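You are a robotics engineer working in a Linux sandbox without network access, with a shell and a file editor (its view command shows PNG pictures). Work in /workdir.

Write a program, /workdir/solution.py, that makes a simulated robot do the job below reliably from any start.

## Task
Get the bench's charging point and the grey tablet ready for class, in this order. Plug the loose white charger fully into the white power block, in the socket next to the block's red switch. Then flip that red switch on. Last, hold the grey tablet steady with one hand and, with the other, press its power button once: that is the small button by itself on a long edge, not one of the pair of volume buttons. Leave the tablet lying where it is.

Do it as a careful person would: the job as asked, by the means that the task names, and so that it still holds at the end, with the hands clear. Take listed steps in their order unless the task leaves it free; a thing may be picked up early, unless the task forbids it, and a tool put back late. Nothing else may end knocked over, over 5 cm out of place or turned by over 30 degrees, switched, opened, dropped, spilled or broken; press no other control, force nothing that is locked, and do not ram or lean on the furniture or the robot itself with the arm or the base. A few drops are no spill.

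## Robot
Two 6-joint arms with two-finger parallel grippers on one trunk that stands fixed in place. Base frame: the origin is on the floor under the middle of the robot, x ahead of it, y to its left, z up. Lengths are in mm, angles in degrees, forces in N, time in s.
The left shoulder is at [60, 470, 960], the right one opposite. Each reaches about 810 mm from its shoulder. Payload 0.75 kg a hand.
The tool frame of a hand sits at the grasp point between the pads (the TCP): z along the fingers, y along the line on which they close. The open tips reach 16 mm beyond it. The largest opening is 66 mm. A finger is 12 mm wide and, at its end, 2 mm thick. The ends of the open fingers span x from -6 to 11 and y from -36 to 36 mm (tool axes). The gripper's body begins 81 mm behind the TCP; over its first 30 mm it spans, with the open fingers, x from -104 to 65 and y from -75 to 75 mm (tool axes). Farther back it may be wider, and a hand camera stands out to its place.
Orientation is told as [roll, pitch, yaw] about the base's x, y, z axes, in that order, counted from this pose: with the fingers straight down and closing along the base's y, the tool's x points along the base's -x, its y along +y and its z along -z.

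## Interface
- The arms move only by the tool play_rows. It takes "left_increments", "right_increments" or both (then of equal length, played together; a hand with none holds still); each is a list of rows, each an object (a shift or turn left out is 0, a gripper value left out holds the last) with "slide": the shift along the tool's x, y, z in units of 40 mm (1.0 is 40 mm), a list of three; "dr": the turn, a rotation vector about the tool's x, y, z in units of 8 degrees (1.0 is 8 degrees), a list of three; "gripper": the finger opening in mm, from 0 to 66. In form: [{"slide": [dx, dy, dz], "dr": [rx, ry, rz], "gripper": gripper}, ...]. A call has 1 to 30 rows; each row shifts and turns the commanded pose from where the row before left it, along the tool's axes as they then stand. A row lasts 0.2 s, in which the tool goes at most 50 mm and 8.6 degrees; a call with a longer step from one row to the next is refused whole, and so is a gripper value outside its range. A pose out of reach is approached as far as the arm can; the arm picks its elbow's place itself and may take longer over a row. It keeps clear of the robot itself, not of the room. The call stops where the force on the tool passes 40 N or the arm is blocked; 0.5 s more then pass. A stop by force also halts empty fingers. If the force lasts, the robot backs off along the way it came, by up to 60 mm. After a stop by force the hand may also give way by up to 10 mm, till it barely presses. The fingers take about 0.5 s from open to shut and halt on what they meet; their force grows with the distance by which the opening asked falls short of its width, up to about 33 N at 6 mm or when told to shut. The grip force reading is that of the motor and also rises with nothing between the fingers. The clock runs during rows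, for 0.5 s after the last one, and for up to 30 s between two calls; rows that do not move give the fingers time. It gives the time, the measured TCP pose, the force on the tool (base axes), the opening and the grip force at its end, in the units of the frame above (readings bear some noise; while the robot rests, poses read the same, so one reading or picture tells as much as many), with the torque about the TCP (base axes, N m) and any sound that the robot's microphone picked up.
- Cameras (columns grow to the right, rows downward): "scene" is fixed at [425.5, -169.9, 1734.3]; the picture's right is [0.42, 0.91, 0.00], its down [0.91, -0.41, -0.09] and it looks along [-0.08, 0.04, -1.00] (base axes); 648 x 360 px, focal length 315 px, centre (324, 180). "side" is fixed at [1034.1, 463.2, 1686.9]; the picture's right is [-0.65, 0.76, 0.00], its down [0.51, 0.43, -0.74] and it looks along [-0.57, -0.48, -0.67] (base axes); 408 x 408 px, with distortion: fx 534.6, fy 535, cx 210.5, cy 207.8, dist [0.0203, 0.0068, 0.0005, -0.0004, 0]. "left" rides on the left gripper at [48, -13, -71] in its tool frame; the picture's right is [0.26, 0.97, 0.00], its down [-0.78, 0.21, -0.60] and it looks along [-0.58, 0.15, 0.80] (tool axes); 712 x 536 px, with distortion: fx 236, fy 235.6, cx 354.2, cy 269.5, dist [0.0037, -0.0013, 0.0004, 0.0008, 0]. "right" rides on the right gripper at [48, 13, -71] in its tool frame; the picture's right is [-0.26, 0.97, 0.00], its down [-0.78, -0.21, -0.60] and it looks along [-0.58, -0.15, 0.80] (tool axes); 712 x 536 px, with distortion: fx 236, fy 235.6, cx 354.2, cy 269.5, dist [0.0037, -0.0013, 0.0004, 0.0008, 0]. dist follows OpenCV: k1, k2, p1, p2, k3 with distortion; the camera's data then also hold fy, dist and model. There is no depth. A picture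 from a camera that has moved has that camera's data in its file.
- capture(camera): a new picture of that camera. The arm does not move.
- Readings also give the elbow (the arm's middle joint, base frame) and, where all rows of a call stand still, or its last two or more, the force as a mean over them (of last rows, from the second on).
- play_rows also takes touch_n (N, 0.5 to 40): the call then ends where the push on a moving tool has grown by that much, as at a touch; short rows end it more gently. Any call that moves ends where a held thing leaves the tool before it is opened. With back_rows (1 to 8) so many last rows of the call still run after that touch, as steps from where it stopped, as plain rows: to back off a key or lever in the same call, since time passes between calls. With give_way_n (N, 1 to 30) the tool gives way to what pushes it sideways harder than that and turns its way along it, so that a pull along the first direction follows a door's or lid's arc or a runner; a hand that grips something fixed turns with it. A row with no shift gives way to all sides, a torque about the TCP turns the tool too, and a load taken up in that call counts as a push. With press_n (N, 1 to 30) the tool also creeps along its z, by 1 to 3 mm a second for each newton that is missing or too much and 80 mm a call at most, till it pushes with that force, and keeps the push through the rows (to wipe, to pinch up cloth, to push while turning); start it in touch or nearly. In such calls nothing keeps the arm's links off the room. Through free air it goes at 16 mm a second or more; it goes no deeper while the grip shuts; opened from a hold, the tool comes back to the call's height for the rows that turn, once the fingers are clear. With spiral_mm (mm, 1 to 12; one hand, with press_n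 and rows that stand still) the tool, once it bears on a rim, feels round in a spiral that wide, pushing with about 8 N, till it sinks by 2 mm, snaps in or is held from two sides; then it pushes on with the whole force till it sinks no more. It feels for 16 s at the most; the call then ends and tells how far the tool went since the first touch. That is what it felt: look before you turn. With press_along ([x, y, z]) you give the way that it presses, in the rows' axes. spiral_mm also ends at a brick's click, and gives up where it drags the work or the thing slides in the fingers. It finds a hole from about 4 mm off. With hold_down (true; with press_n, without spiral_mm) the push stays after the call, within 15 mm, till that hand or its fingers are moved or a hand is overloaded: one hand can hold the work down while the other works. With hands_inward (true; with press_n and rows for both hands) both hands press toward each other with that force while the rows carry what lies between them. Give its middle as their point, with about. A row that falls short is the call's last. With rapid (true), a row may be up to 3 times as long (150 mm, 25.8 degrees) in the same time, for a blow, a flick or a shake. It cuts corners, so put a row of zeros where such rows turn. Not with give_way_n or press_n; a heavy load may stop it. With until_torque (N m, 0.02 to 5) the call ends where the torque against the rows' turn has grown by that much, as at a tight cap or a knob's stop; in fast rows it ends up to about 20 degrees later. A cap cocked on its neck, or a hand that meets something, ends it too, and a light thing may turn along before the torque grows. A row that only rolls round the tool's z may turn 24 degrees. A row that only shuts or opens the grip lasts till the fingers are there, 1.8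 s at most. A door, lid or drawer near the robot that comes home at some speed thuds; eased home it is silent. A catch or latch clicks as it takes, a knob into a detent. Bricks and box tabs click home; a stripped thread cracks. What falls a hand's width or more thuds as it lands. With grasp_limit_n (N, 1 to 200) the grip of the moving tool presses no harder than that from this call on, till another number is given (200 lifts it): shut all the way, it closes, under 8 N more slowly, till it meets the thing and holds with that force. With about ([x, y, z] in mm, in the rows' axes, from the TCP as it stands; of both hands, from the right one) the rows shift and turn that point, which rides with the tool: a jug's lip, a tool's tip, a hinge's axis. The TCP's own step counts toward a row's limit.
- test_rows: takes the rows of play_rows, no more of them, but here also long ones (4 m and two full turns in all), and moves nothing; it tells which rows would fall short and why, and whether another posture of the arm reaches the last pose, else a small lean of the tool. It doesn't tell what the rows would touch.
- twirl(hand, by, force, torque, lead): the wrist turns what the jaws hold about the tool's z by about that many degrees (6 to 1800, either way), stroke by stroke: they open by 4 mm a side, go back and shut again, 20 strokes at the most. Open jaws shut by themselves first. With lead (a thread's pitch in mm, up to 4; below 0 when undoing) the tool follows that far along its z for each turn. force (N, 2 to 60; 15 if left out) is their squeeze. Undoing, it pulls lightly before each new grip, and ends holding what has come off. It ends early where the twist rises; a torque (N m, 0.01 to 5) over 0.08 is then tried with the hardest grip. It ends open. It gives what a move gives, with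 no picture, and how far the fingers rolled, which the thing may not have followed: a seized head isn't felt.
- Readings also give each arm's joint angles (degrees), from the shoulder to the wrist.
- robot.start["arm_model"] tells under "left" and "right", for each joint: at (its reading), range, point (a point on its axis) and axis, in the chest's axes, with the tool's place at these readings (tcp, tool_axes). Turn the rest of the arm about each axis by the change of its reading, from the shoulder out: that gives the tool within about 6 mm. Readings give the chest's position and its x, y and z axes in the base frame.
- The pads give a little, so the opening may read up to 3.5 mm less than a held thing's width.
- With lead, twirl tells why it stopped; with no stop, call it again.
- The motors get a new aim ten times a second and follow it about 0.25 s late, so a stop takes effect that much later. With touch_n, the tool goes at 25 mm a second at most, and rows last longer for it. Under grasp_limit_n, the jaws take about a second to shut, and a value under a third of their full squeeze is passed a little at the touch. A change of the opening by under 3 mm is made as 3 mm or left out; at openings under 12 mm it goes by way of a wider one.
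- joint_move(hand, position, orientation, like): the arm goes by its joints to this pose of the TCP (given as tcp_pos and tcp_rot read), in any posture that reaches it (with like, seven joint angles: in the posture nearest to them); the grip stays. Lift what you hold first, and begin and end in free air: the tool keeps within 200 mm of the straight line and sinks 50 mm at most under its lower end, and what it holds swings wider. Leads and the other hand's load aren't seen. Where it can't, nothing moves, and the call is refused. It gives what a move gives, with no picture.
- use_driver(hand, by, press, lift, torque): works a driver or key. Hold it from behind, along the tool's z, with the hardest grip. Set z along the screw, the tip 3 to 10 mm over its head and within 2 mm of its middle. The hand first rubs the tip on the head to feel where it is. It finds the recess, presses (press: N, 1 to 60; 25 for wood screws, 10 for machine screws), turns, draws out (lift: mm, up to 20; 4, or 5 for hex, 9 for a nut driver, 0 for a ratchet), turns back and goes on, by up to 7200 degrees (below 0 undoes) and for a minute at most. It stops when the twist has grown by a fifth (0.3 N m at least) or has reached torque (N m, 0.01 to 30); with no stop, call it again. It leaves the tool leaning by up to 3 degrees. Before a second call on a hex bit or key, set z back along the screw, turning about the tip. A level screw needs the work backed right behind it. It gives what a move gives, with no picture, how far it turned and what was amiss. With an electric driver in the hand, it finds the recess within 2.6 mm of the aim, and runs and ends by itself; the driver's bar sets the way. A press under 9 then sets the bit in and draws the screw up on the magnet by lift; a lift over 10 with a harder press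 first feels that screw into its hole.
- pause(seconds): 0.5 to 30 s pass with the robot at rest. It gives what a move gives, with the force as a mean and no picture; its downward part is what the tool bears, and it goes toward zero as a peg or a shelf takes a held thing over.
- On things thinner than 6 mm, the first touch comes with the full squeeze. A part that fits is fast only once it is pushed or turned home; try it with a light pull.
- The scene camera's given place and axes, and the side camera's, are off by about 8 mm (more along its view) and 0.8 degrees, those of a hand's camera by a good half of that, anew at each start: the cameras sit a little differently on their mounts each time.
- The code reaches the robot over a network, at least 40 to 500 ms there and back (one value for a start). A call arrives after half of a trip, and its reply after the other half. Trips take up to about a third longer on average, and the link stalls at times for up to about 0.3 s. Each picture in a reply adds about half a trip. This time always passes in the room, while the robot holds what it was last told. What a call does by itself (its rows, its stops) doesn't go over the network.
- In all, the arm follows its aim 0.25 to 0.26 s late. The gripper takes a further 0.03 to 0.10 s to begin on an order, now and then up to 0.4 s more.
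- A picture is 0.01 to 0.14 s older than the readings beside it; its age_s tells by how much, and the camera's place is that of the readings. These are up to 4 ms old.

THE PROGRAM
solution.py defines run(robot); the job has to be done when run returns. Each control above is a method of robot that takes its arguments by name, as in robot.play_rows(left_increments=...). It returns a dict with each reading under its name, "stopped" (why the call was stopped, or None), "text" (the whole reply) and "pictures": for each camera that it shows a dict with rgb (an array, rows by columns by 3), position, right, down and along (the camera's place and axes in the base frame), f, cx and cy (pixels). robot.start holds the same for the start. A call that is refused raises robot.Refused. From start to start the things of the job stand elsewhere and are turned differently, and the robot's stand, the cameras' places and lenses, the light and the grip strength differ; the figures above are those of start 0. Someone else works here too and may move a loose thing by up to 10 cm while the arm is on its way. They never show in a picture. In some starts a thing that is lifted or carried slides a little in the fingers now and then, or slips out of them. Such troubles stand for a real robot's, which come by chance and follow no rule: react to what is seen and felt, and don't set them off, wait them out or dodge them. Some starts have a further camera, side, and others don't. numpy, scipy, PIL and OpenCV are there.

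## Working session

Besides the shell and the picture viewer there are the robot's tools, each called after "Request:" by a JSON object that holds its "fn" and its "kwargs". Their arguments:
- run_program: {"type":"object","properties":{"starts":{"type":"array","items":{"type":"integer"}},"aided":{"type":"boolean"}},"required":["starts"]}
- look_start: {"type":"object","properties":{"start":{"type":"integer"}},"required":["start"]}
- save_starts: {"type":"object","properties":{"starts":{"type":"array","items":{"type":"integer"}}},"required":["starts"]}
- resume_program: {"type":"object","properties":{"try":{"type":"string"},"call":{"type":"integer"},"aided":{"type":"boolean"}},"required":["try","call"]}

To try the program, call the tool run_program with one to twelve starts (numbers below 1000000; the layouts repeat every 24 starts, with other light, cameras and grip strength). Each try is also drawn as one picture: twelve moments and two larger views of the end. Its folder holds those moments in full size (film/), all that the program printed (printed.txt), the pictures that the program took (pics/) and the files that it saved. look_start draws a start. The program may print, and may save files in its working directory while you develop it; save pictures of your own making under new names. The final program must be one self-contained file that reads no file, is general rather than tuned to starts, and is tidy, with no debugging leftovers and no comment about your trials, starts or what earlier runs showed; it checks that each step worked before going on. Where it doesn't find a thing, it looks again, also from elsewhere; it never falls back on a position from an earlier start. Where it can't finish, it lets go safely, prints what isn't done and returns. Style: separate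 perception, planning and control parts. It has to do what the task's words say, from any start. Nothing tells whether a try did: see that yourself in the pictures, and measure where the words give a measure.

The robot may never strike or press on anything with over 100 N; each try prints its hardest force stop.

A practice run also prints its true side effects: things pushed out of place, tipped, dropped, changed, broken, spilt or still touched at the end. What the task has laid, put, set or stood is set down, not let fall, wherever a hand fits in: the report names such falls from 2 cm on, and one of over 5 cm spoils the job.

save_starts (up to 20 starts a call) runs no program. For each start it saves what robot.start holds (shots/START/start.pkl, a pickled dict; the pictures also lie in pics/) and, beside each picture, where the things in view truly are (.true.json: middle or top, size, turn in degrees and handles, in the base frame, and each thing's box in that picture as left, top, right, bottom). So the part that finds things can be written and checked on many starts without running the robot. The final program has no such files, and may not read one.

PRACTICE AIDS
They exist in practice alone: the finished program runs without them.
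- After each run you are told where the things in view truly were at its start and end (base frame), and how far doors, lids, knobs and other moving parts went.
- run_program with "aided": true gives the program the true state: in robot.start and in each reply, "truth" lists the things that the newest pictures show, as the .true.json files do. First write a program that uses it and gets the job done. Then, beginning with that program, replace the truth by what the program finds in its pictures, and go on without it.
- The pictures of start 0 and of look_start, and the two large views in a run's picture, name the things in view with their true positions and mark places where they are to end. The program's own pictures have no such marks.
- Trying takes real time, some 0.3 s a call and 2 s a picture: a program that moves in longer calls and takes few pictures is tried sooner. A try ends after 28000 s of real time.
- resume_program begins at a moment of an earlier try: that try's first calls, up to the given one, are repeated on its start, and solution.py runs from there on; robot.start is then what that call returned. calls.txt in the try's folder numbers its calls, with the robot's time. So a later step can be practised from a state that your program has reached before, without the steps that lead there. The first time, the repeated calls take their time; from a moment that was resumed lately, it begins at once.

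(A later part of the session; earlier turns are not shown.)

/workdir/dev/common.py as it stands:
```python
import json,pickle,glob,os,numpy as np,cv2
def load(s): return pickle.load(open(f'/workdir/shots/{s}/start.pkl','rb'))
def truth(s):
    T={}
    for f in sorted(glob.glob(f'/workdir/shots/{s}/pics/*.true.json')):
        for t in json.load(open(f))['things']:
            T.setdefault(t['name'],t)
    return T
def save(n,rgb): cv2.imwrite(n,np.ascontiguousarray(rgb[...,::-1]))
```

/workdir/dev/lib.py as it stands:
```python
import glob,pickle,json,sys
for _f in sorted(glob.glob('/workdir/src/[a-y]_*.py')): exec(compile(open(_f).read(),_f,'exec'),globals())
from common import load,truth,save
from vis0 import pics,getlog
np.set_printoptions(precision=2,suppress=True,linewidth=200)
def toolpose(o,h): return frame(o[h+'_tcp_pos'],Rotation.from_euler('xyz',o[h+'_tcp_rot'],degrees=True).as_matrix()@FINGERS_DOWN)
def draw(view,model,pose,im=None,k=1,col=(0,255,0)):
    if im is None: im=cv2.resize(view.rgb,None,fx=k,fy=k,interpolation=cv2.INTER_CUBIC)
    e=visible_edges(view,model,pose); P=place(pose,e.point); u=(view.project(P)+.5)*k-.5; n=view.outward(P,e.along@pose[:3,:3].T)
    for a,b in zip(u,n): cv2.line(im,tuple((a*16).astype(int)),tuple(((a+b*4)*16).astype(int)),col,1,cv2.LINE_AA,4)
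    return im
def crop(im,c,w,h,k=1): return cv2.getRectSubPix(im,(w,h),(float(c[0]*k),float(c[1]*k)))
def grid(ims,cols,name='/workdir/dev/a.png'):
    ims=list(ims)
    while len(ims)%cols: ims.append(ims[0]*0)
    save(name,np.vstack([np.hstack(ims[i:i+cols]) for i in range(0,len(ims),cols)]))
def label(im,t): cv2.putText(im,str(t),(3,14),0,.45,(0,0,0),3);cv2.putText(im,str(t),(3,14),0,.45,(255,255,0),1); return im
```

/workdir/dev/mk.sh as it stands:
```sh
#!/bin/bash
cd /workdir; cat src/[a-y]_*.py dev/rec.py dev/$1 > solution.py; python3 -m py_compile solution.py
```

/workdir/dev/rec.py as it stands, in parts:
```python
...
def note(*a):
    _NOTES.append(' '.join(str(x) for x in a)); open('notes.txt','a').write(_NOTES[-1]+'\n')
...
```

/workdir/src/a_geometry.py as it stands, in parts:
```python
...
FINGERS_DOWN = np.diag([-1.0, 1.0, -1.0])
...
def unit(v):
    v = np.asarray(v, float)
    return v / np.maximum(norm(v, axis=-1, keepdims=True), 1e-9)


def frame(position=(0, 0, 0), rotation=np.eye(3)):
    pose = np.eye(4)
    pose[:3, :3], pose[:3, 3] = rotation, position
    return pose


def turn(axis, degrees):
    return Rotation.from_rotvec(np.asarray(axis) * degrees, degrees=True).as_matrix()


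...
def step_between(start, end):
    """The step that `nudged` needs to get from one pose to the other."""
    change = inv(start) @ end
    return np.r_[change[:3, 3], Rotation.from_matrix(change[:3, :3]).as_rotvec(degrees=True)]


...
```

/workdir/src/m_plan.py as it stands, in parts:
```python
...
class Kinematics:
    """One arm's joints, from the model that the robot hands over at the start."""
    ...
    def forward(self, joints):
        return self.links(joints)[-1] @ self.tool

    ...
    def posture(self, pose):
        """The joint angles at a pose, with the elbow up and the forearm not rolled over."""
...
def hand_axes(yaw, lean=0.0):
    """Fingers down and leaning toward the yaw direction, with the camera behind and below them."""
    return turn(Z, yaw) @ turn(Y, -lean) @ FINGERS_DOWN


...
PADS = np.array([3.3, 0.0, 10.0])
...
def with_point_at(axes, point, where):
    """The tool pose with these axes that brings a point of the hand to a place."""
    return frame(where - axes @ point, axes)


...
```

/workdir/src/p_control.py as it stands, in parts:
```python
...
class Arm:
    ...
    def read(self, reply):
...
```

View /workdir/dev/a.png

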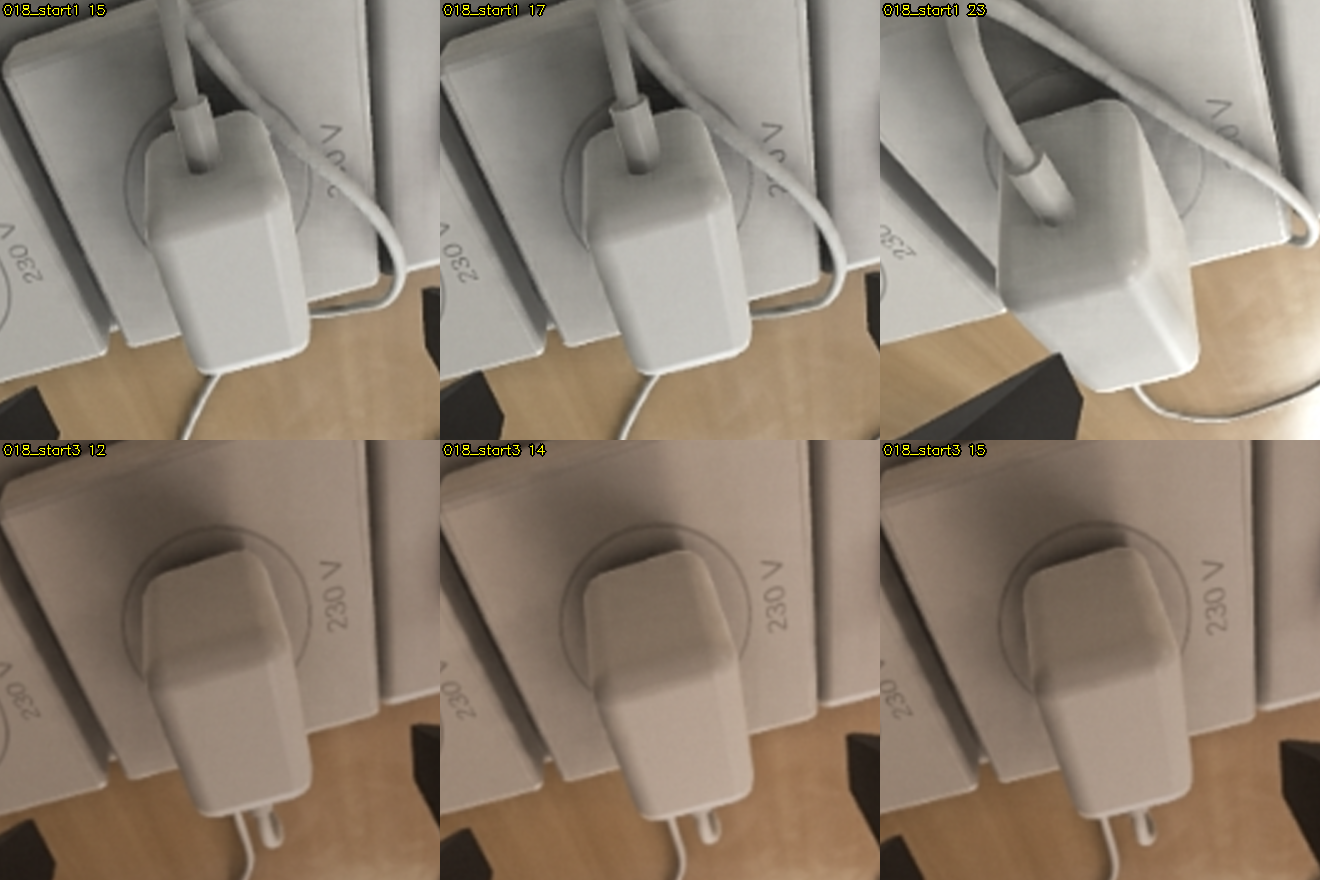

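```bash
cd /workdir/dev; cat > e9.py <<'E'
def axes_of(o): return Rotation.from_euler('xyz',o['right_tcp_rot'],degrees=True).as_matrix()@FINGERS_DOWN
def rep(t,o,robot):
    c=[x for x in robot.capture(camera='right').get('truth',[]) if x['name']=='charger']
    note(t,o['clock'],o['right_tcp_pos'],o['right_tcp_rot'],o['right_ft_force'],o.get('heard'),(o['stopped'] or '')[:70],c and (c[0]['centre'],c[0]['tilt']))
    return 'snap' in (o.get('heard') or '')
def run(robot):
    o=robot.start
    o=robot.play_rows(right_increments=[{}]*15,press_n=30,press_along=(axes_of(o).T@-Z).tolist())
    if rep('press30',o,robot): return
    lever=np.array(o['right_tcp_pos'])-[60,-470,960]; sw=unit(np.cross(np.cross(Z,lever),lever))
    o=robot.play_rows(right_increments=[{}]*20,press_n=30,press_along=(axes_of(o).T@sw).tolist())
    if rep('swing30',o,robot): return
    for i in range(6):
        o=robot.play_rows(right_increments=[{'slide':(axes_of(o).T@(sw*4)/40).tolist()}]*2)
        if rep('shove',o,robot) or o['stopped']: return
E
./mk.sh e9.py; sed -n 40,44p ../runs/018_start3/calls.txt | cut -c1-200
```

```text
40 48.4 s capture
41 50.6 s play_rows
42 54.4 s play_rows
43 54.5 s capture
44 56.3 s play_rows
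```

Request:
{"fn": "resume_program", "kwargs": {"try": "018_start3", "call": 42, "aided": true}}

```text
start 3: the program ran to its end; ended at 57 s after 2 calls; force stops 1, the hardest at 40 N; side effects: charger is still touched; picture: runs/020_start3/film.png
truly, at the start (base frame, mm): charger middle [350.0, -7.0, 736.0], turned 3.0 degrees; desk socket middle [577.0, -235.0, 746.0], turned -90.0 degrees; power block switch middle [497.0, -230.0, 748.0], turned to -12.0 degrees (shut -12.0, open 12.0); tablet middle [290.0, 120.0, 710.0], turned 90.0 degrees; charging plug middle [415.0, 101.0, 708.0], turned 0.0 degrees; charging lead middle [444.0, 14.0, 710.0]; spray bottle trigger middle [730.0, 63.0, 930.0], turned to -0.0 degrees (shut 0.0, open 20.0); spray bottle middle [730.0, 100.0, 840.0], turned 90.0 degrees
truly, at the end (base frame, mm): charger middle [579.0, -234.0, 772.0], turned -90.0 degrees; desk socket middle [577.0, -235.0, 746.0], turned -90.0 degrees; power block switch middle [497.0, -230.0, 748.0], turned to -12.0 degrees (shut -12.0, open 12.0); tablet middle [290.0, 120.0, 710.0], turned 90.0 degrees; charging lead middle [523.0, -23.0, 713.0]; spray bottle trigger middle [730.0, 63.0, 930.0], turned to -0.0 degrees (shut 0.0, open 20.0); spray bottle middle [730.0, 100.0, 840.0], turned 90.0 degrees; tablet middle [460.0, 615.0, 710.0], turned 176.0 degrees; charging plug middle [415.0, 101.0, 708.0], turned 0.0 degrees; highlighter middle [671.0, 315.0, 713.0], turned 95.0 degrees; pen middle [680.0, 375.0, 710.0], turned -4.0 degrees; notebook middle [675.0, 500.0, 711.0], turned -93.0 degrees
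truly, parts that move: power block switch turns from -12 (shut) to 12 (open) degrees: -12 at the start, -12 to -12 on the way, -12 at the end; spray bottle trigger turns from 0 (shut) to 20 (open) degrees: -0 at the start, -0 to -0 on the way, -0 at the end
```

```bash
cd /workdir; cat runs/020*/notes.txt
```

```text
press30 56.6 [580.0, -233.5, 789.1] [3.2, -16.4, 89.8] [3.2, 1.1, 2.7] snap stopped in row 9 (right hand): the force on the tool passed its limit  ([579.0, -234.0, 772.0], 4)
```

```bash
cd /workdir/dev; cat > e9.py <<'E'
def axes_of(o): return Rotation.from_euler('xyz',o['right_tcp_rot'],degrees=True).as_matrix()@FINGERS_DOWN
def rep(t,o,robot):
    c=[x for x in robot.capture(camera='right').get('truth',[]) if x['name']=='charger']
    note(t,o['clock'],o['right_tcp_pos'],o['right_tcp_rot'],o['right_ft_force'],o.get('heard'),(o['stopped'] or '')[:70],c and (c[0]['centre'],c[0]['tilt'],c[0]['foot_top_z']))
    return 'snap' in (o.get('heard') or '')
def run(robot):
    o=robot.start
    lever=np.array(o['right_tcp_pos'])-[60,-470,960]; sw=unit(np.cross(np.cross(Z,lever),lever))
    for i in range(2):
        o=robot.play_rows(right_increments=[{}]*20,press_n=30,press_along=(axes_of(o).T@sw).tolist())
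        rep('swing30',o,robot)
    o=robot.play_rows(right_increments=[{'gripper':66},{}]); rep('open',o,robot)
    o=robot.play_rows(right_increments=[{'slide':[0,0,-.3]}]*4); rep('back',o,robot)
E
./mk.sh e9.py
```

```text
(no output)
```

Request:
{"fn": "resume_program", "kwargs": {"try": "018_start3", "call": 42, "aided": true}}

```text
start 3: the program ran to its end; ended at 66 s after 8 calls; force stops 1, the hardest at 43 N; side effects: none; picture: runs/021_start3/film.png
truly, at the start (base frame, mm): charger middle [350.0, -7.0, 736.0], turned 3.0 degrees; desk socket middle [577.0, -235.0, 746.0], turned -90.0 degrees; power block switch middle [497.0, -230.0, 748.0], turned to -12.0 degrees (shut -12.0, open 12.0); tablet middle [290.0, 120.0, 710.0], turned 90.0 degrees; charging plug middle [415.0, 101.0, 708.0], turned 0.0 degrees; charging lead middle [444.0, 14.0, 710.0]; spray bottle trigger middle [730.0, 63.0, 930.0], turned to -0.0 degrees (shut 0.0, open 20.0); spray bottle middle [730.0, 100.0, 840.0], turned 90.0 degrees
truly, at the end (base frame, mm): charger middle [577.0, -234.0, 770.0], turned -90.0 degrees; desk socket middle [577.0, -235.0, 746.0], turned -90.0 degrees; power block switch middle [497.0, -230.0, 748.0], turned to -12.0 degrees (shut -12.0, open 12.0); tablet middle [290.0, 120.0, 710.0], turned 90.0 degrees; charging lead middle [523.0, -22.0, 713.0]; tablet middle [460.0, 615.0, 710.0], turned 176.0 degrees; spray bottle trigger middle [730.0, 63.0, 930.0], turned to -0.0 degrees (shut 0.0, open 20.0); spray bottle middle [730.0, 100.0, 840.0], turned 90.0 degrees; charging plug middle [415.0, 101.0, 708.0], turned 0.0 degrees; highlighter middle [671.0, 315.0, 713.0], turned 95.0 degrees; pen middle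 [680.0, 375.0, 710.0], turned -4.0 degrees; notebook middle [675.0, 500.0, 711.0], turned -93.0 degrees
truly, parts that move: power block switch turns from -12 (shut) to 12 (open) degrees: -12 at the start, -12 to -12 on the way, -12 at the end; spray bottle trigger turns from 0 (shut) to 20 (open) degrees: -0 at the start, -0 to -0 on the way, -0 at the end
```

Request:
{"fn": "resume_program", "kwargs": {"try": "018_start1", "call": 59, "aided": true}}

```text
start 1: the program ran to its end; ended at 105 s after 8 calls; force stops 1, the hardest at 40 N; side effects: none; picture: runs/022_start1/film.png
truly, at the start (base frame, mm): charger middle [296.0, -56.0, 736.0], turned -150.0 degrees; desk socket middle [627.0, -285.0, 746.0], turned -90.0 degrees; power block switch middle [547.0, -280.0, 748.0], turned to -12.0 degrees (shut -12.0, open 12.0); tablet middle [340.0, 70.0, 710.0], turned 90.0 degrees; grey tablet power button middle [418.0, 2.0, 712.0], slid to -0.0 (shut 0.0, open 0.0); charging plug middle [465.0, 51.0, 708.0], turned 0.0 degrees; charging lead middle [501.0, -76.0, 711.0]; spray bottle trigger middle [780.0, 13.0, 930.0], turned to -0.0 degrees (shut 0.0, open 20.0)
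truly, at the end (base frame, mm): charger middle [627.0, -283.0, 772.0], turned 90.0 degrees; desk socket middle [627.0, -285.0, 746.0], turned -90.0 degrees; power block switch middle [547.0, -280.0, 748.0], turned to -12.0 degrees (shut -12.0, open 12.0); tablet middle [340.0, 70.0, 710.0], turned 90.0 degrees; charging lead middle [573.0, -139.0, 719.0]; spray bottle trigger middle [780.0, 13.0, 930.0], turned to -0.0 degrees (shut 0.0, open 20.0); tablet middle [510.0, 565.0, 710.0], turned 176.0 degrees; spray bottle middle [780.0, 50.0, 840.0], turned 90.0 degrees; charging plug middle [465.0, 51.0, 708.0], turned 0.0 degrees
truly, parts that move: power block switch turns from -12 (shut) to 12 (open) degrees: -12 at the start, -12 to -12 on the way, -12 at the end; grey tablet power button slides from 0 (shut) to 0 (open) mm: -0 at the start, -0 to -0 on the way, -0 at the end; spray bottle trigger turns from 0 (shut) to 20 (open) degrees: -0 at the start, -0 to -0 on the way, -0 at the end
```

```bash
cd /workdir; cat runs/02[12]*/notes.txt
```

```text
swing30 59.0 [578.7, -234.4, 787.5] [0.4, -17.6, 90.3] [1.4, -2.2, 35.7] snap  ([577.0, -234.0, 770.0], 0, [739.0, 802.0])
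swing30 63.7 [578.7, -234.4, 787.4] [0.4, -17.7, 90.3] [-5.8, -5.1, 37.3] None  ([577.0, -234.0, 770.0], 0, [739.0, 802.0])
open 64.6 [581.3, -236.9, 776.5] [-0.1, -17.6, 90.2] [4.7, 1.7, -1.5] None stopped in row 1 (right hand): the force on the tool passed its limit  ([577.0, -234.0, 770.0], 0, [739.0, 802.0])
back 66.1 [576.5, -249.0, 807.5] [1.7, -17.3, 90.2] [23.5, 8.1, -6.5] None  ([577.0, -234.0, 770.0], 0, [739.0, 802.0])
swing30 95.1 [628.2, -279.2, 778.4] [-2.0, -14.1, 90.5] [8.1, 2.9, 29.3] None  ([627.0, -283.0, 772.0], 3, [739.0, 804.0])
swing30 100.6 [627.9, -279.1, 774.5] [-2.7, -14.2, 90.6] [8.9, 1.1, 36.9] None  ([627.0, -283.0, 772.0], 3, [739.0, 804.0])
open 102.7 [638.1, -280.8, 777.3] [-5.4, -14.7, 90.7] [18.2, 5.1, 25.5] None  ([627.0, -283.0, 772.0], 3, [739.0, 805.0])
back 104.5 [636.1, -281.9, 777.6] [-5.1, -14.6, 90.6] [-18.3, -5.2, 1.9] None stopped in row 3 (right hand): the force on the tool passed its limit  ([627.0, -283.0, 772.0], 3, [739.0, 805.0])
```

```bash
cd /workdir/dev; python3 - <<'E'
s=open('e9.py').read()
s=s[:s.index('def run')]+'''def run(robot):
    o=robot.start
    lever=np.array(o['right_tcp_pos'])-[60,-470,960]; sw=unit(np.cross(np.cross(Z,lever),lever))
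    def rep2(t,o):
        c=[x for x in robot.capture(camera='scene').get('truth',[])+robot.capture(camera='right').get('truth',[]) if x['name']=='charger']
        note(t,o['clock'],o['right_tcp_pos'],o['right_tcp_rot'],o['right_ft_force'],o.get('heard'),(o['stopped'] or '')[:70],c and (c[0]['centre'],c[0]['tilt'],c[0]['foot_top_z']))
        return 'snap' in (o.get('heard') or '')
    o=robot.play_rows(right_increments=[{}]*20,press_n=30,press_along=(axes_of(o).T@sw).tolist())
    if rep2('swing30',o): return
    for i in range(5):
        o=robot.play_rows(right_increments=[{'slide':(axes_of(o).T@(sw*5)/40).tolist()}]*2)
        if rep2('shove',o) or o['stopped']: return
'''
open('e9.py','w').write(s)
E
./mk.sh e9.py
```

```text
(no output)
```

Request:
{"fn": "resume_program", "kwargs": {"try": "018_start3", "call": 52, "aided": true}}

```text
start 3: the program ran to its end; ended at 73 s after 6 calls; force stops 1, the hardest at 50 N; side effects: charger is still touched; picture: runs/023_start3/film.png
truly, at the start (base frame, mm): charger middle [350.0, -7.0, 736.0], turned 3.0 degrees; desk socket middle [577.0, -235.0, 746.0], turned -90.0 degrees; power block switch middle [497.0, -230.0, 748.0], turned to -12.0 degrees (shut -12.0, open 12.0); tablet middle [290.0, 120.0, 710.0], turned 90.0 degrees; charging plug middle [415.0, 101.0, 708.0], turned 0.0 degrees; charging lead middle [444.0, 14.0, 710.0]; spray bottle trigger middle [730.0, 63.0, 930.0], turned to -0.0 degrees (shut 0.0, open 20.0); spray bottle middle [730.0, 100.0, 840.0], turned 90.0 degrees
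truly, at the end (base frame, mm): charger middle [578.0, -233.0, 773.0], turned -90.0 degrees; desk socket middle [577.0, -235.0, 746.0], turned -90.0 degrees; power block switch middle [497.0, -230.0, 748.0], turned to -12.0 degrees (shut -12.0, open 12.0); tablet middle [290.0, 120.0, 710.0], turned 90.0 degrees; charging lead middle [523.0, -22.0, 713.0]; spray bottle trigger middle [730.0, 63.0, 930.0], turned to -0.0 degrees (shut 0.0, open 20.0); spray bottle middle [730.0, 100.0, 840.0], turned 90.0 degrees; tablet middle [460.0, 615.0, 710.0], turned 176.0 degrees; charging plug middle [415.0, 101.0, 708.0], turned 0.0 degrees; highlighter middle [671.0, 315.0, 713.0], turned 95.0 degrees; pen middle [680.0, 375.0, 710.0], turned -4.0 degrees; notebook middle [675.0, 500.0, 711.0], turned -93.0 degrees
truly, parts that move: power block switch turns from -12 (shut) to 12 (open) degrees: -12 at the start, -12 to -12 on the way, -12 at the end; spray bottle trigger turns from 0 (shut) to 20 (open) degrees: -0 at the start, -0 to -0 on the way, -0 at the end
```

Request:
{"fn": "resume_program", "kwargs": {"try": "018_start1", "call": 69, "aided": true}}

```text
start 1: the program ran to its end; ended at 116 s after 6 calls; force stops 1, the hardest at 49 N; side effects: charger is still touched; picture: runs/024_start1/film.png
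truly, at the start (base frame, mm): charger middle [296.0, -56.0, 736.0], turned -150.0 degrees; desk socket middle [627.0, -285.0, 746.0], turned -90.0 degrees; power block switch middle [547.0, -280.0, 748.0], turned to -12.0 degrees (shut -12.0, open 12.0); tablet middle [340.0, 70.0, 710.0], turned 90.0 degrees; grey tablet power button middle [418.0, 2.0, 712.0], slid to -0.0 (shut 0.0, open 0.0); charging plug middle [465.0, 51.0, 708.0], turned 0.0 degrees; charging lead middle [501.0, -76.0, 711.0]; spray bottle trigger middle [780.0, 13.0, 930.0], turned to -0.0 degrees (shut 0.0, open 20.0)
truly, at the end (base frame, mm): charger middle [627.0, -284.0, 774.0], turned 90.0 degrees; desk socket middle [627.0, -285.0, 746.0], turned -90.0 degrees; power block switch middle [547.0, -280.0, 748.0], turned to -12.0 degrees (shut -12.0, open 12.0); tablet middle [340.0, 70.0, 710.0], turned 90.0 degrees; charging lead middle [573.0, -140.0, 719.0]; spray bottle trigger middle [780.0, 13.0, 930.0], turned to -0.0 degrees (shut 0.0, open 20.0); tablet middle [510.0, 565.0, 710.0], turned 176.0 degrees; spray bottle middle [780.0, 50.0, 840.0], turned 90.0 degrees; charging plug middle [465.0, 51.0, 708.0], turned 0.0 degrees
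truly, parts that move: power block switch turns from -12 (shut) to 12 (open) degrees: -12 at the start, -12 to -12 on the way, -12 at the end; grey tablet power button slides from 0 (shut) to 0 (open) mm: -0 at the start, -0 to -0 on the way, -0 at the end; spray bottle trigger turns from 0 (shut) to 20 (open) degrees: -0 at the start, -0 to -0 on the way, -0 at the end
```

```bash
cd /workdir; cat runs/02[34]*/notes.txt
```

```text
swing30 71.4 [585.1, -235.9, 821.3] [1.3, -29.1, 22.9] [-5.1, -0.8, 37.8] None  ([580.0, -233.0, 774.0], 8, [740.0, 808.0])
shove 72.5 [585.3, -234.1, 821.1] [1.4, -29.6, 23.0] [-7.3, -0.2, -0.7] None stopped in row 2 (right hand): the force on the tool passed its limit  ([578.0, -233.0, 773.0], 5, [740.0, 807.0])
swing30 111.8 [639.1, -282.4, 822.3] [-0.1, -31.0, 18.1] [-1.6, 0.0, 38.4] None  ([630.0, -284.0, 774.0], 7, [741.0, 808.0])
shove 114.4 [640.5, -282.4, 823.0] [0.0, -31.8, 18.0] [-6.6, -2.0, -2.3] None stopped in row 2 (right hand): the force on the tool passed its limit  ([627.0, -284.0, 774.0], 2, [741.0, 806.0])
```

```bash
cd /workdir/dev; ls ../runs/019_start1; sed -n 28,36p ../runs/019_start1/calls.txt; python3 - <<'E'
import sys; sys.argv=['x']
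from show import *
st=load(1); k=Kinematics(st,'right'); print(k.axes,k.points,k.zero)
q0=np.array([16.7,56.3,58.1,0,40.7,-.4]); T0=k.forward(q0)
for d in ([0,2.04,.39,0,.86,0],[0,5.28,2.33,0,3.61,0]):
    T=k.forward(q0+d); print(T[:3,3]-T0[:3,3],step_between(T0,T))
E
```

```text
calls.txt
film
film.png
notes.txt
pics
printed.txt
solution.py
28 53.7 s play_rows
29 55.2 s play_rows
30 56.9 s play_rows
31 58.6 s play_rows
32 60.3 s play_rows
33 62.0 s play_rows
34 63.7 s play_rows
35 65.3 s play_rows
36 67.2 s play_rows
[[ 0.    0.    1.  ]
 [-0.21  0.98  0.  ]
 [-0.21  0.98  0.  ]
 [ 0.98  0.2   0.06]
 [-0.21  0.98 -0.  ]
 [-0.01 -0.   -1.  ]] [[  60.  -470.   911.9]
 [  60.  -470.   959.9]
 [ 105.7 -460.4 1262.2]
 [ 301.1 -419.4 1274.9]
 [ 398.8 -399.  1281.3]
 [ 397.7 -399.2 1176.5]] [11.84 -2.44 88.79 -0.03 94.24 11.74]
[-11.55  -3.47 -26.14] [21.96  0.14 18.61 -0.02  3.29  0.  ]
[-44.19 -13.26 -74.51] [73.26  0.46 48.1  -0.07 11.22  0.  ]
```

```bash
cd /workdir/dev; python3 - <<'E'
s=open('e9.py').read()
s=s[:s.index('def run')]+'''def run(robot):
    o=robot.start; top=o['right_width']<5
    lever=np.array(o['right_tcp_pos'])-[60,-470,960]; sw=unit(np.cross(np.cross(Z,lever),lever)); out=unit(lever*[1,1,0])
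    if top: sw=unit(sw-0.25*out)
    note(o['right_tcp_pos'],o['right_tcp_rot'],sw)
    def rep2(t,o):
        c=[x for x in robot.capture(camera='right').get('truth',[]) if x['name']=='charger']
        note(t,o['clock'],o['right_tcp_pos'],o['right_tcp_rot'],o['right_ft_force'],o.get('heard'),(o['stopped'] or '')[:70],c and (c[0]['centre'],c[0]['tilt'],c[0]['foot_top_z']))
        return 'snap' in (o.get('heard') or '')
    for F in (10,14,18,22,26,30):
        o=robot.play_rows(right_increments=[{}]*15,press_n=F,press_along=(axes_of(o).T@sw).tolist())
        if rep2(F,o) or o['stopped']: return
'''
open('e9.py','w').write(s)
E
./mk.sh e9.py
```

```text
(no output)
```

Request:
{"fn": "resume_program", "kwargs": {"try": "018_start3", "call": 52, "aided": true}}

```text
start 3: the program ran to its end; ended at 78 s after 6 calls; force stops 0; side effects: charger is still touched; picture: runs/025_start3/film.png
truly, at the start (base frame, mm): charger middle [350.0, -7.0, 736.0], turned 3.0 degrees; desk socket middle [577.0, -235.0, 746.0], turned -90.0 degrees; power block switch middle [497.0, -230.0, 748.0], turned to -12.0 degrees (shut -12.0, open 12.0); tablet middle [290.0, 120.0, 710.0], turned 90.0 degrees; charging plug middle [415.0, 101.0, 708.0], turned 0.0 degrees; charging lead middle [444.0, 14.0, 710.0]; spray bottle trigger middle [730.0, 63.0, 930.0], turned to -0.0 degrees (shut 0.0, open 20.0); spray bottle middle [730.0, 100.0, 840.0], turned 90.0 degrees
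truly, at the end (base frame, mm): charger middle [577.0, -235.0, 770.0], turned -90.0 degrees; desk socket middle [577.0, -235.0, 746.0], turned -90.0 degrees; power block switch middle [497.0, -230.0, 748.0], turned to -12.0 degrees (shut -12.0, open 12.0); tablet middle [290.0, 120.0, 710.0], turned 90.0 degrees; charging lead middle [523.0, -22.0, 713.0]; spray bottle trigger middle [730.0, 63.0, 930.0], turned to -0.0 degrees (shut 0.0, open 20.0); tablet middle [460.0, 615.0, 710.0], turned 176.0 degrees; spray bottle middle [730.0, 100.0, 840.0], turned 90.0 degrees; charging plug middle [415.0, 101.0, 708.0], turned 0.0 degrees; highlighter middle [671.0, 315.0, 713.0], turned 95.0 degrees; pen middle [680.0, 375.0, 710.0], turned -4.0 degrees; notebook middle [675.0, 500.0, 711.0], turned -93.0 degrees
truly, parts that move: power block switch turns from -12 (shut) to 12 (open) degrees: -12 at the start, -12 to -12 on the way, -12 at the end; spray bottle trigger turns from 0 (shut) to 20 (open) degrees: -0 at the start, -0 to -0 on the way, -0 at the end
```

Request:
{"fn": "resume_program", "kwargs": {"try": "018_start3", "call": 42, "aided": true}}

```text
start 3: the program ran to its end; ended at 66 s after 6 calls; force stops 0; side effects: charger is still touched; picture: runs/026_start3/film.png
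truly, at the start (base frame, mm): charger middle [350.0, -7.0, 736.0], turned 3.0 degrees; desk socket middle [577.0, -235.0, 746.0], turned -90.0 degrees; power block switch middle [497.0, -230.0, 748.0], turned to -12.0 degrees (shut -12.0, open 12.0); tablet middle [290.0, 120.0, 710.0], turned 90.0 degrees; charging plug middle [415.0, 101.0, 708.0], turned 0.0 degrees; charging lead middle [444.0, 14.0, 710.0]; spray bottle trigger middle [730.0, 63.0, 930.0], turned to -0.0 degrees (shut 0.0, open 20.0); spray bottle middle [730.0, 100.0, 840.0], turned 90.0 degrees
truly, at the end (base frame, mm): charger middle [577.0, -234.0, 771.0], turned -90.0 degrees; desk socket middle [577.0, -235.0, 746.0], turned -90.0 degrees; power block switch middle [497.0, -230.0, 748.0], turned to -12.0 degrees (shut -12.0, open 12.0); tablet middle [290.0, 120.0, 710.0], turned 90.0 degrees; charging lead middle [523.0, -23.0, 713.0]; spray bottle trigger middle [730.0, 63.0, 930.0], turned to -0.0 degrees (shut 0.0, open 20.0); tablet middle [460.0, 615.0, 710.0], turned 176.0 degrees; spray bottle middle [730.0, 100.0, 840.0], turned 90.0 degrees; charging plug middle [415.0, 101.0, 708.0], turned 0.0 degrees; highlighter middle [671.0, 315.0, 713.0], turned 95.0 degrees; pen middle [680.0, 375.0, 710.0], turned -4.0 degrees; notebook middle [675.0, 500.0, 711.0], turned -93.0 degrees
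truly, parts that move: power block switch turns from -12 (shut) to 12 (open) degrees: -12 at the start, -12 to -12 on the way, -12 at the end; spray bottle trigger turns from 0 (shut) to 20 (open) degrees: -0 at the start, -0 to -0 on the way, -0 at the end
```

```bash
cd /workdir; cat runs/02[56]*/notes.txt
```

```text
[578.7, -237.1, 823.3] [1.2, -24.4, 23.0] [-0.41 -0.18 -0.9 ]
10 70.4 [581.0, -237.9, 822.8] [1.2, -26.3, 23.0] [10.5, 6.1, 15.3] None  ([579.0, -234.0, 775.0], 3, [742.0, 807.0])
14 74.1 [580.1, -238.2, 822.5] [1.2, -27.4, 22.9] [11.0, 7.1, 18.9] None  ([578.0, -234.0, 775.0], 2, [742.0, 807.0])
18 77.8 [577.4, -239.1, 818.2] [1.3, -28.7, 22.9] [13.8, 7.5, 24.1] snap  ([577.0, -235.0, 770.0], 0, [739.0, 802.0])
[579.5, -234.1, 792.6] [3.2, -15.9, 89.9] [-0.26 -0.12 -0.96]
10 58.0 [579.2, -234.4, 792.3] [2.4, -16.4, 89.9] [10.3, 2.5, 14.3] None  ([578.0, -235.0, 775.0], 2, [742.0, 807.0])
14 61.7 [579.0, -234.6, 792.2] [2.1, -16.6, 90.0] [5.3, 1.8, 17.6] None  ([578.0, -235.0, 775.0], 2, [742.0, 807.0])
18 65.5 [578.5, -234.6, 788.1] [1.3, -16.9, 90.2] [7.7, 1.9, 21.5] snap  ([577.0, -234.0, 771.0], 1, [739.0, 802.0])
```

```bash
cd /workdir/dev; cat > t25.py <<'E'
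from lib import *
for s in (10,11,12,23,34,35,36,47):
    st=load(s); k=Kinematics(st,'right'); print(s,k.shoulder,k.limits[1],end=' | ')
print()
st=load(10); k=Kinematics(st,'right')
for sock in ((627,-185),(627,-235)):
  for pad in (-4,4):
    for sway in (0,3,6):
        row=[]
        for lean in (15,25,35,45,55):
            tool=with_point_at(hand_axes(180,lean),PADS,pad*Z)
            c=frame([*sock,756],turn(Y,-sway))@frame(28*Z,turn(Z,-90))
            q=k.posture(c@tool); row.append('--' if q is None else f'{q[1]:.0f}/{q[2]:.0f}')
        print(sock,'pad',pad,'sway',sway,row)
E
python3 t25.py; grep -v '^  hold' ../runs/018_start10/notes.txt | cut -c1-200 | head -24
```

```text
10 [  59.91 -469.91  960.2 ] [-104.   70.] | 11 [  60.1 -470.1  960. ] [-104.   70.] | 12 [  59.91 -469.91  960.2 ] [-104.   70.] | 23 [  59.9 -470.1  960.1] [-104.   70.] | 34 [  60.  -470.2  959.9] [-104.   70.] | 35 [  59.81 -470.01  960.  ] [-104.   70.] | 36 [  60.  -470.   960.1] [-104.   70.] | 47 [  60.01 -469.91  960.  ] [-104.   70.] | 
(627, -185) pad -4 sway 0 ['--', '71/25', '67/36', '67/42', '68/44']
(627, -185) pad -4 sway 3 ['71/23', '65/37', '63/44', '64/47', '66/49']
(627, -185) pad -4 sway 6 ['64/36', '61/45', '60/50', '61/53', '64/53']
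(627, -185) pad 4 sway 0 ['--', '70/25', '66/36', '66/42', '67/44']
(627, -185) pad 4 sway 3 ['70/23', '64/37', '62/44', '63/48', '65/49']
(627, -185) pad 4 sway 6 ['64/36', '60/45', '59/50', '60/53', '63/54']
(627, -235) pad -4 sway 0 ['67/31', '63/40', '63/45', '63/48', '66/49']
(627, -235) pad -4 sway 3 ['62/41', '60/48', '60/51', '61/53', '64/53']
(627, -235) pad -4 sway 6 ['58/49', '57/54', '57/57', '59/58', '62/57']
(627, -235) pad 4 sway 0 ['66/31', '63/40', '62/45', '63/48', '65/49']
(627, -235) pad 4 sway 3 ['61/41', '59/48', '59/52', '60/54', '63/54']
(627, -235) pad 4 sway 6 ['57/49', '56/54', '56/57', '58/58', '61/58']
grasp (np.float64(-0.0), np.float64(34.999999999999986)) [368.33  51.08 744.17] 113.7028746067731 0.9596331914265951 [ 0.   -0.05 -0.09  0.23 -0.18 -0.01]
  approach 0.85 130 [-1.64  0.15  3.   -0.69 -0.2  -0.19] [ -9.44  -1.69 -75.75  -0.65   0.26   0.04]
  approach 0.73 134 [ 1.71 -0.17 -1.43 -0.53 -0.31 -0.54] [  0.87  -0.59 -25.83  -0.62   0.12   0.08]
  approach 0.73 136 [ 0.47 -0.38  1.05 -0.54 -0.43 -1.05] [ 1.1  -0.14  1.36 -1.05  0.34 -0.53]
19 shut t 27.3 [370.79  48.67 749.78] q [ 49.4  58.1  63.   41.7  49.6 -88.9] F [-11.  -14.    4.1] w 29.0 32.7 
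24 over t 34.9 [ 627.07 -185.67  842.17] q [ 16.4  68.3  23.9  34.7  81.6 -80.6] F [-26.1  -7.6   1.4] w 29.0 32.9 
  socket 0.89 135 [-2.26  2.72 39.54] [ 0.72 -3.1   0.87]
  socket 0.88 124 [ 0.7   1.04 19.42] [-0.61 -0.96  0.1 ]
  socket 0.9 130 [ 5.84  2.57 25.85] [-1.94 -1.1   0.22]
  socket 0.91 126 [ 6.1   1.7  23.31] [-1.61 -0.41 -0.13]
  socket 0.9 123 [ 3.59  2.43 16.96] [-1.21 -1.12  0.56]
  socket 0.87 109 [-0.7   0.38  4.32] [-0.05 -0.24  0.02]
49 down t 63.9 [ 632.2  -185.55  812.18] q [ 17.7  70.2  24.   29.8  77.9 -79.2] F [-13.7  -3.6  -0.2] w 29.0 33.1 
50 press t 82.6 [ 635.96 -184.58  801.4 ] q [ 17.4  67.6  31.9  31.8  70.7 -83. ] F [21.   7.8 11.9] w 28.9 32.6 ['the right tool went since the first touch: [-0.5, 0.6, -0.3]']
  socket 0.89 111 [ 9.75  4.35 -1.33] [-3.09 -2.51 -1.27]
{'name': 'charger', 'centre': [635.0, -184.0, 788.0], 'size': [44.0, 30.0, 63.0], 'yaw': 90.0, 'tilt': 4, 'foot_top_z': [755.0, 821.0]}
  socket 0.89 110 [ 0.35 -0.33 12.46] [-0.09  0.24 -0.15]
  socket 0.89 111 [ 2.72  0.53 13.42] [-0.65 -0.67 -0.09]
  socket 0.87 125 [ 4.98  1.21 22.68] [-1.23 -0.97 -0.16]
  socket 0.83 109 [-0.77  1.05  5.03] [-0.08 -0.78 -0.24]
  socket 0.83 135 [ 8.26  3.18 35.21] [-2.37 -1.06 -0.14]
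  socket 0.84 108 [-0.78  0.03  4.37] [-0.17  0.34 -0.22]
79 down t 113.9 [ 633.75 -182.93  824.99] q [ 18.2  71.5  18.6  28.2  81.  -77.7] F [-10.2  -3.   -3.1] w 28.9 32.9 
80 press t 126.5 [ 636.31 -183.24  805.5 ] q [ 18.1  71.2  23.2  28.7  76.4 -80.3] F [-3.8 -2.2  2.3] w 28.9 33.2 
```

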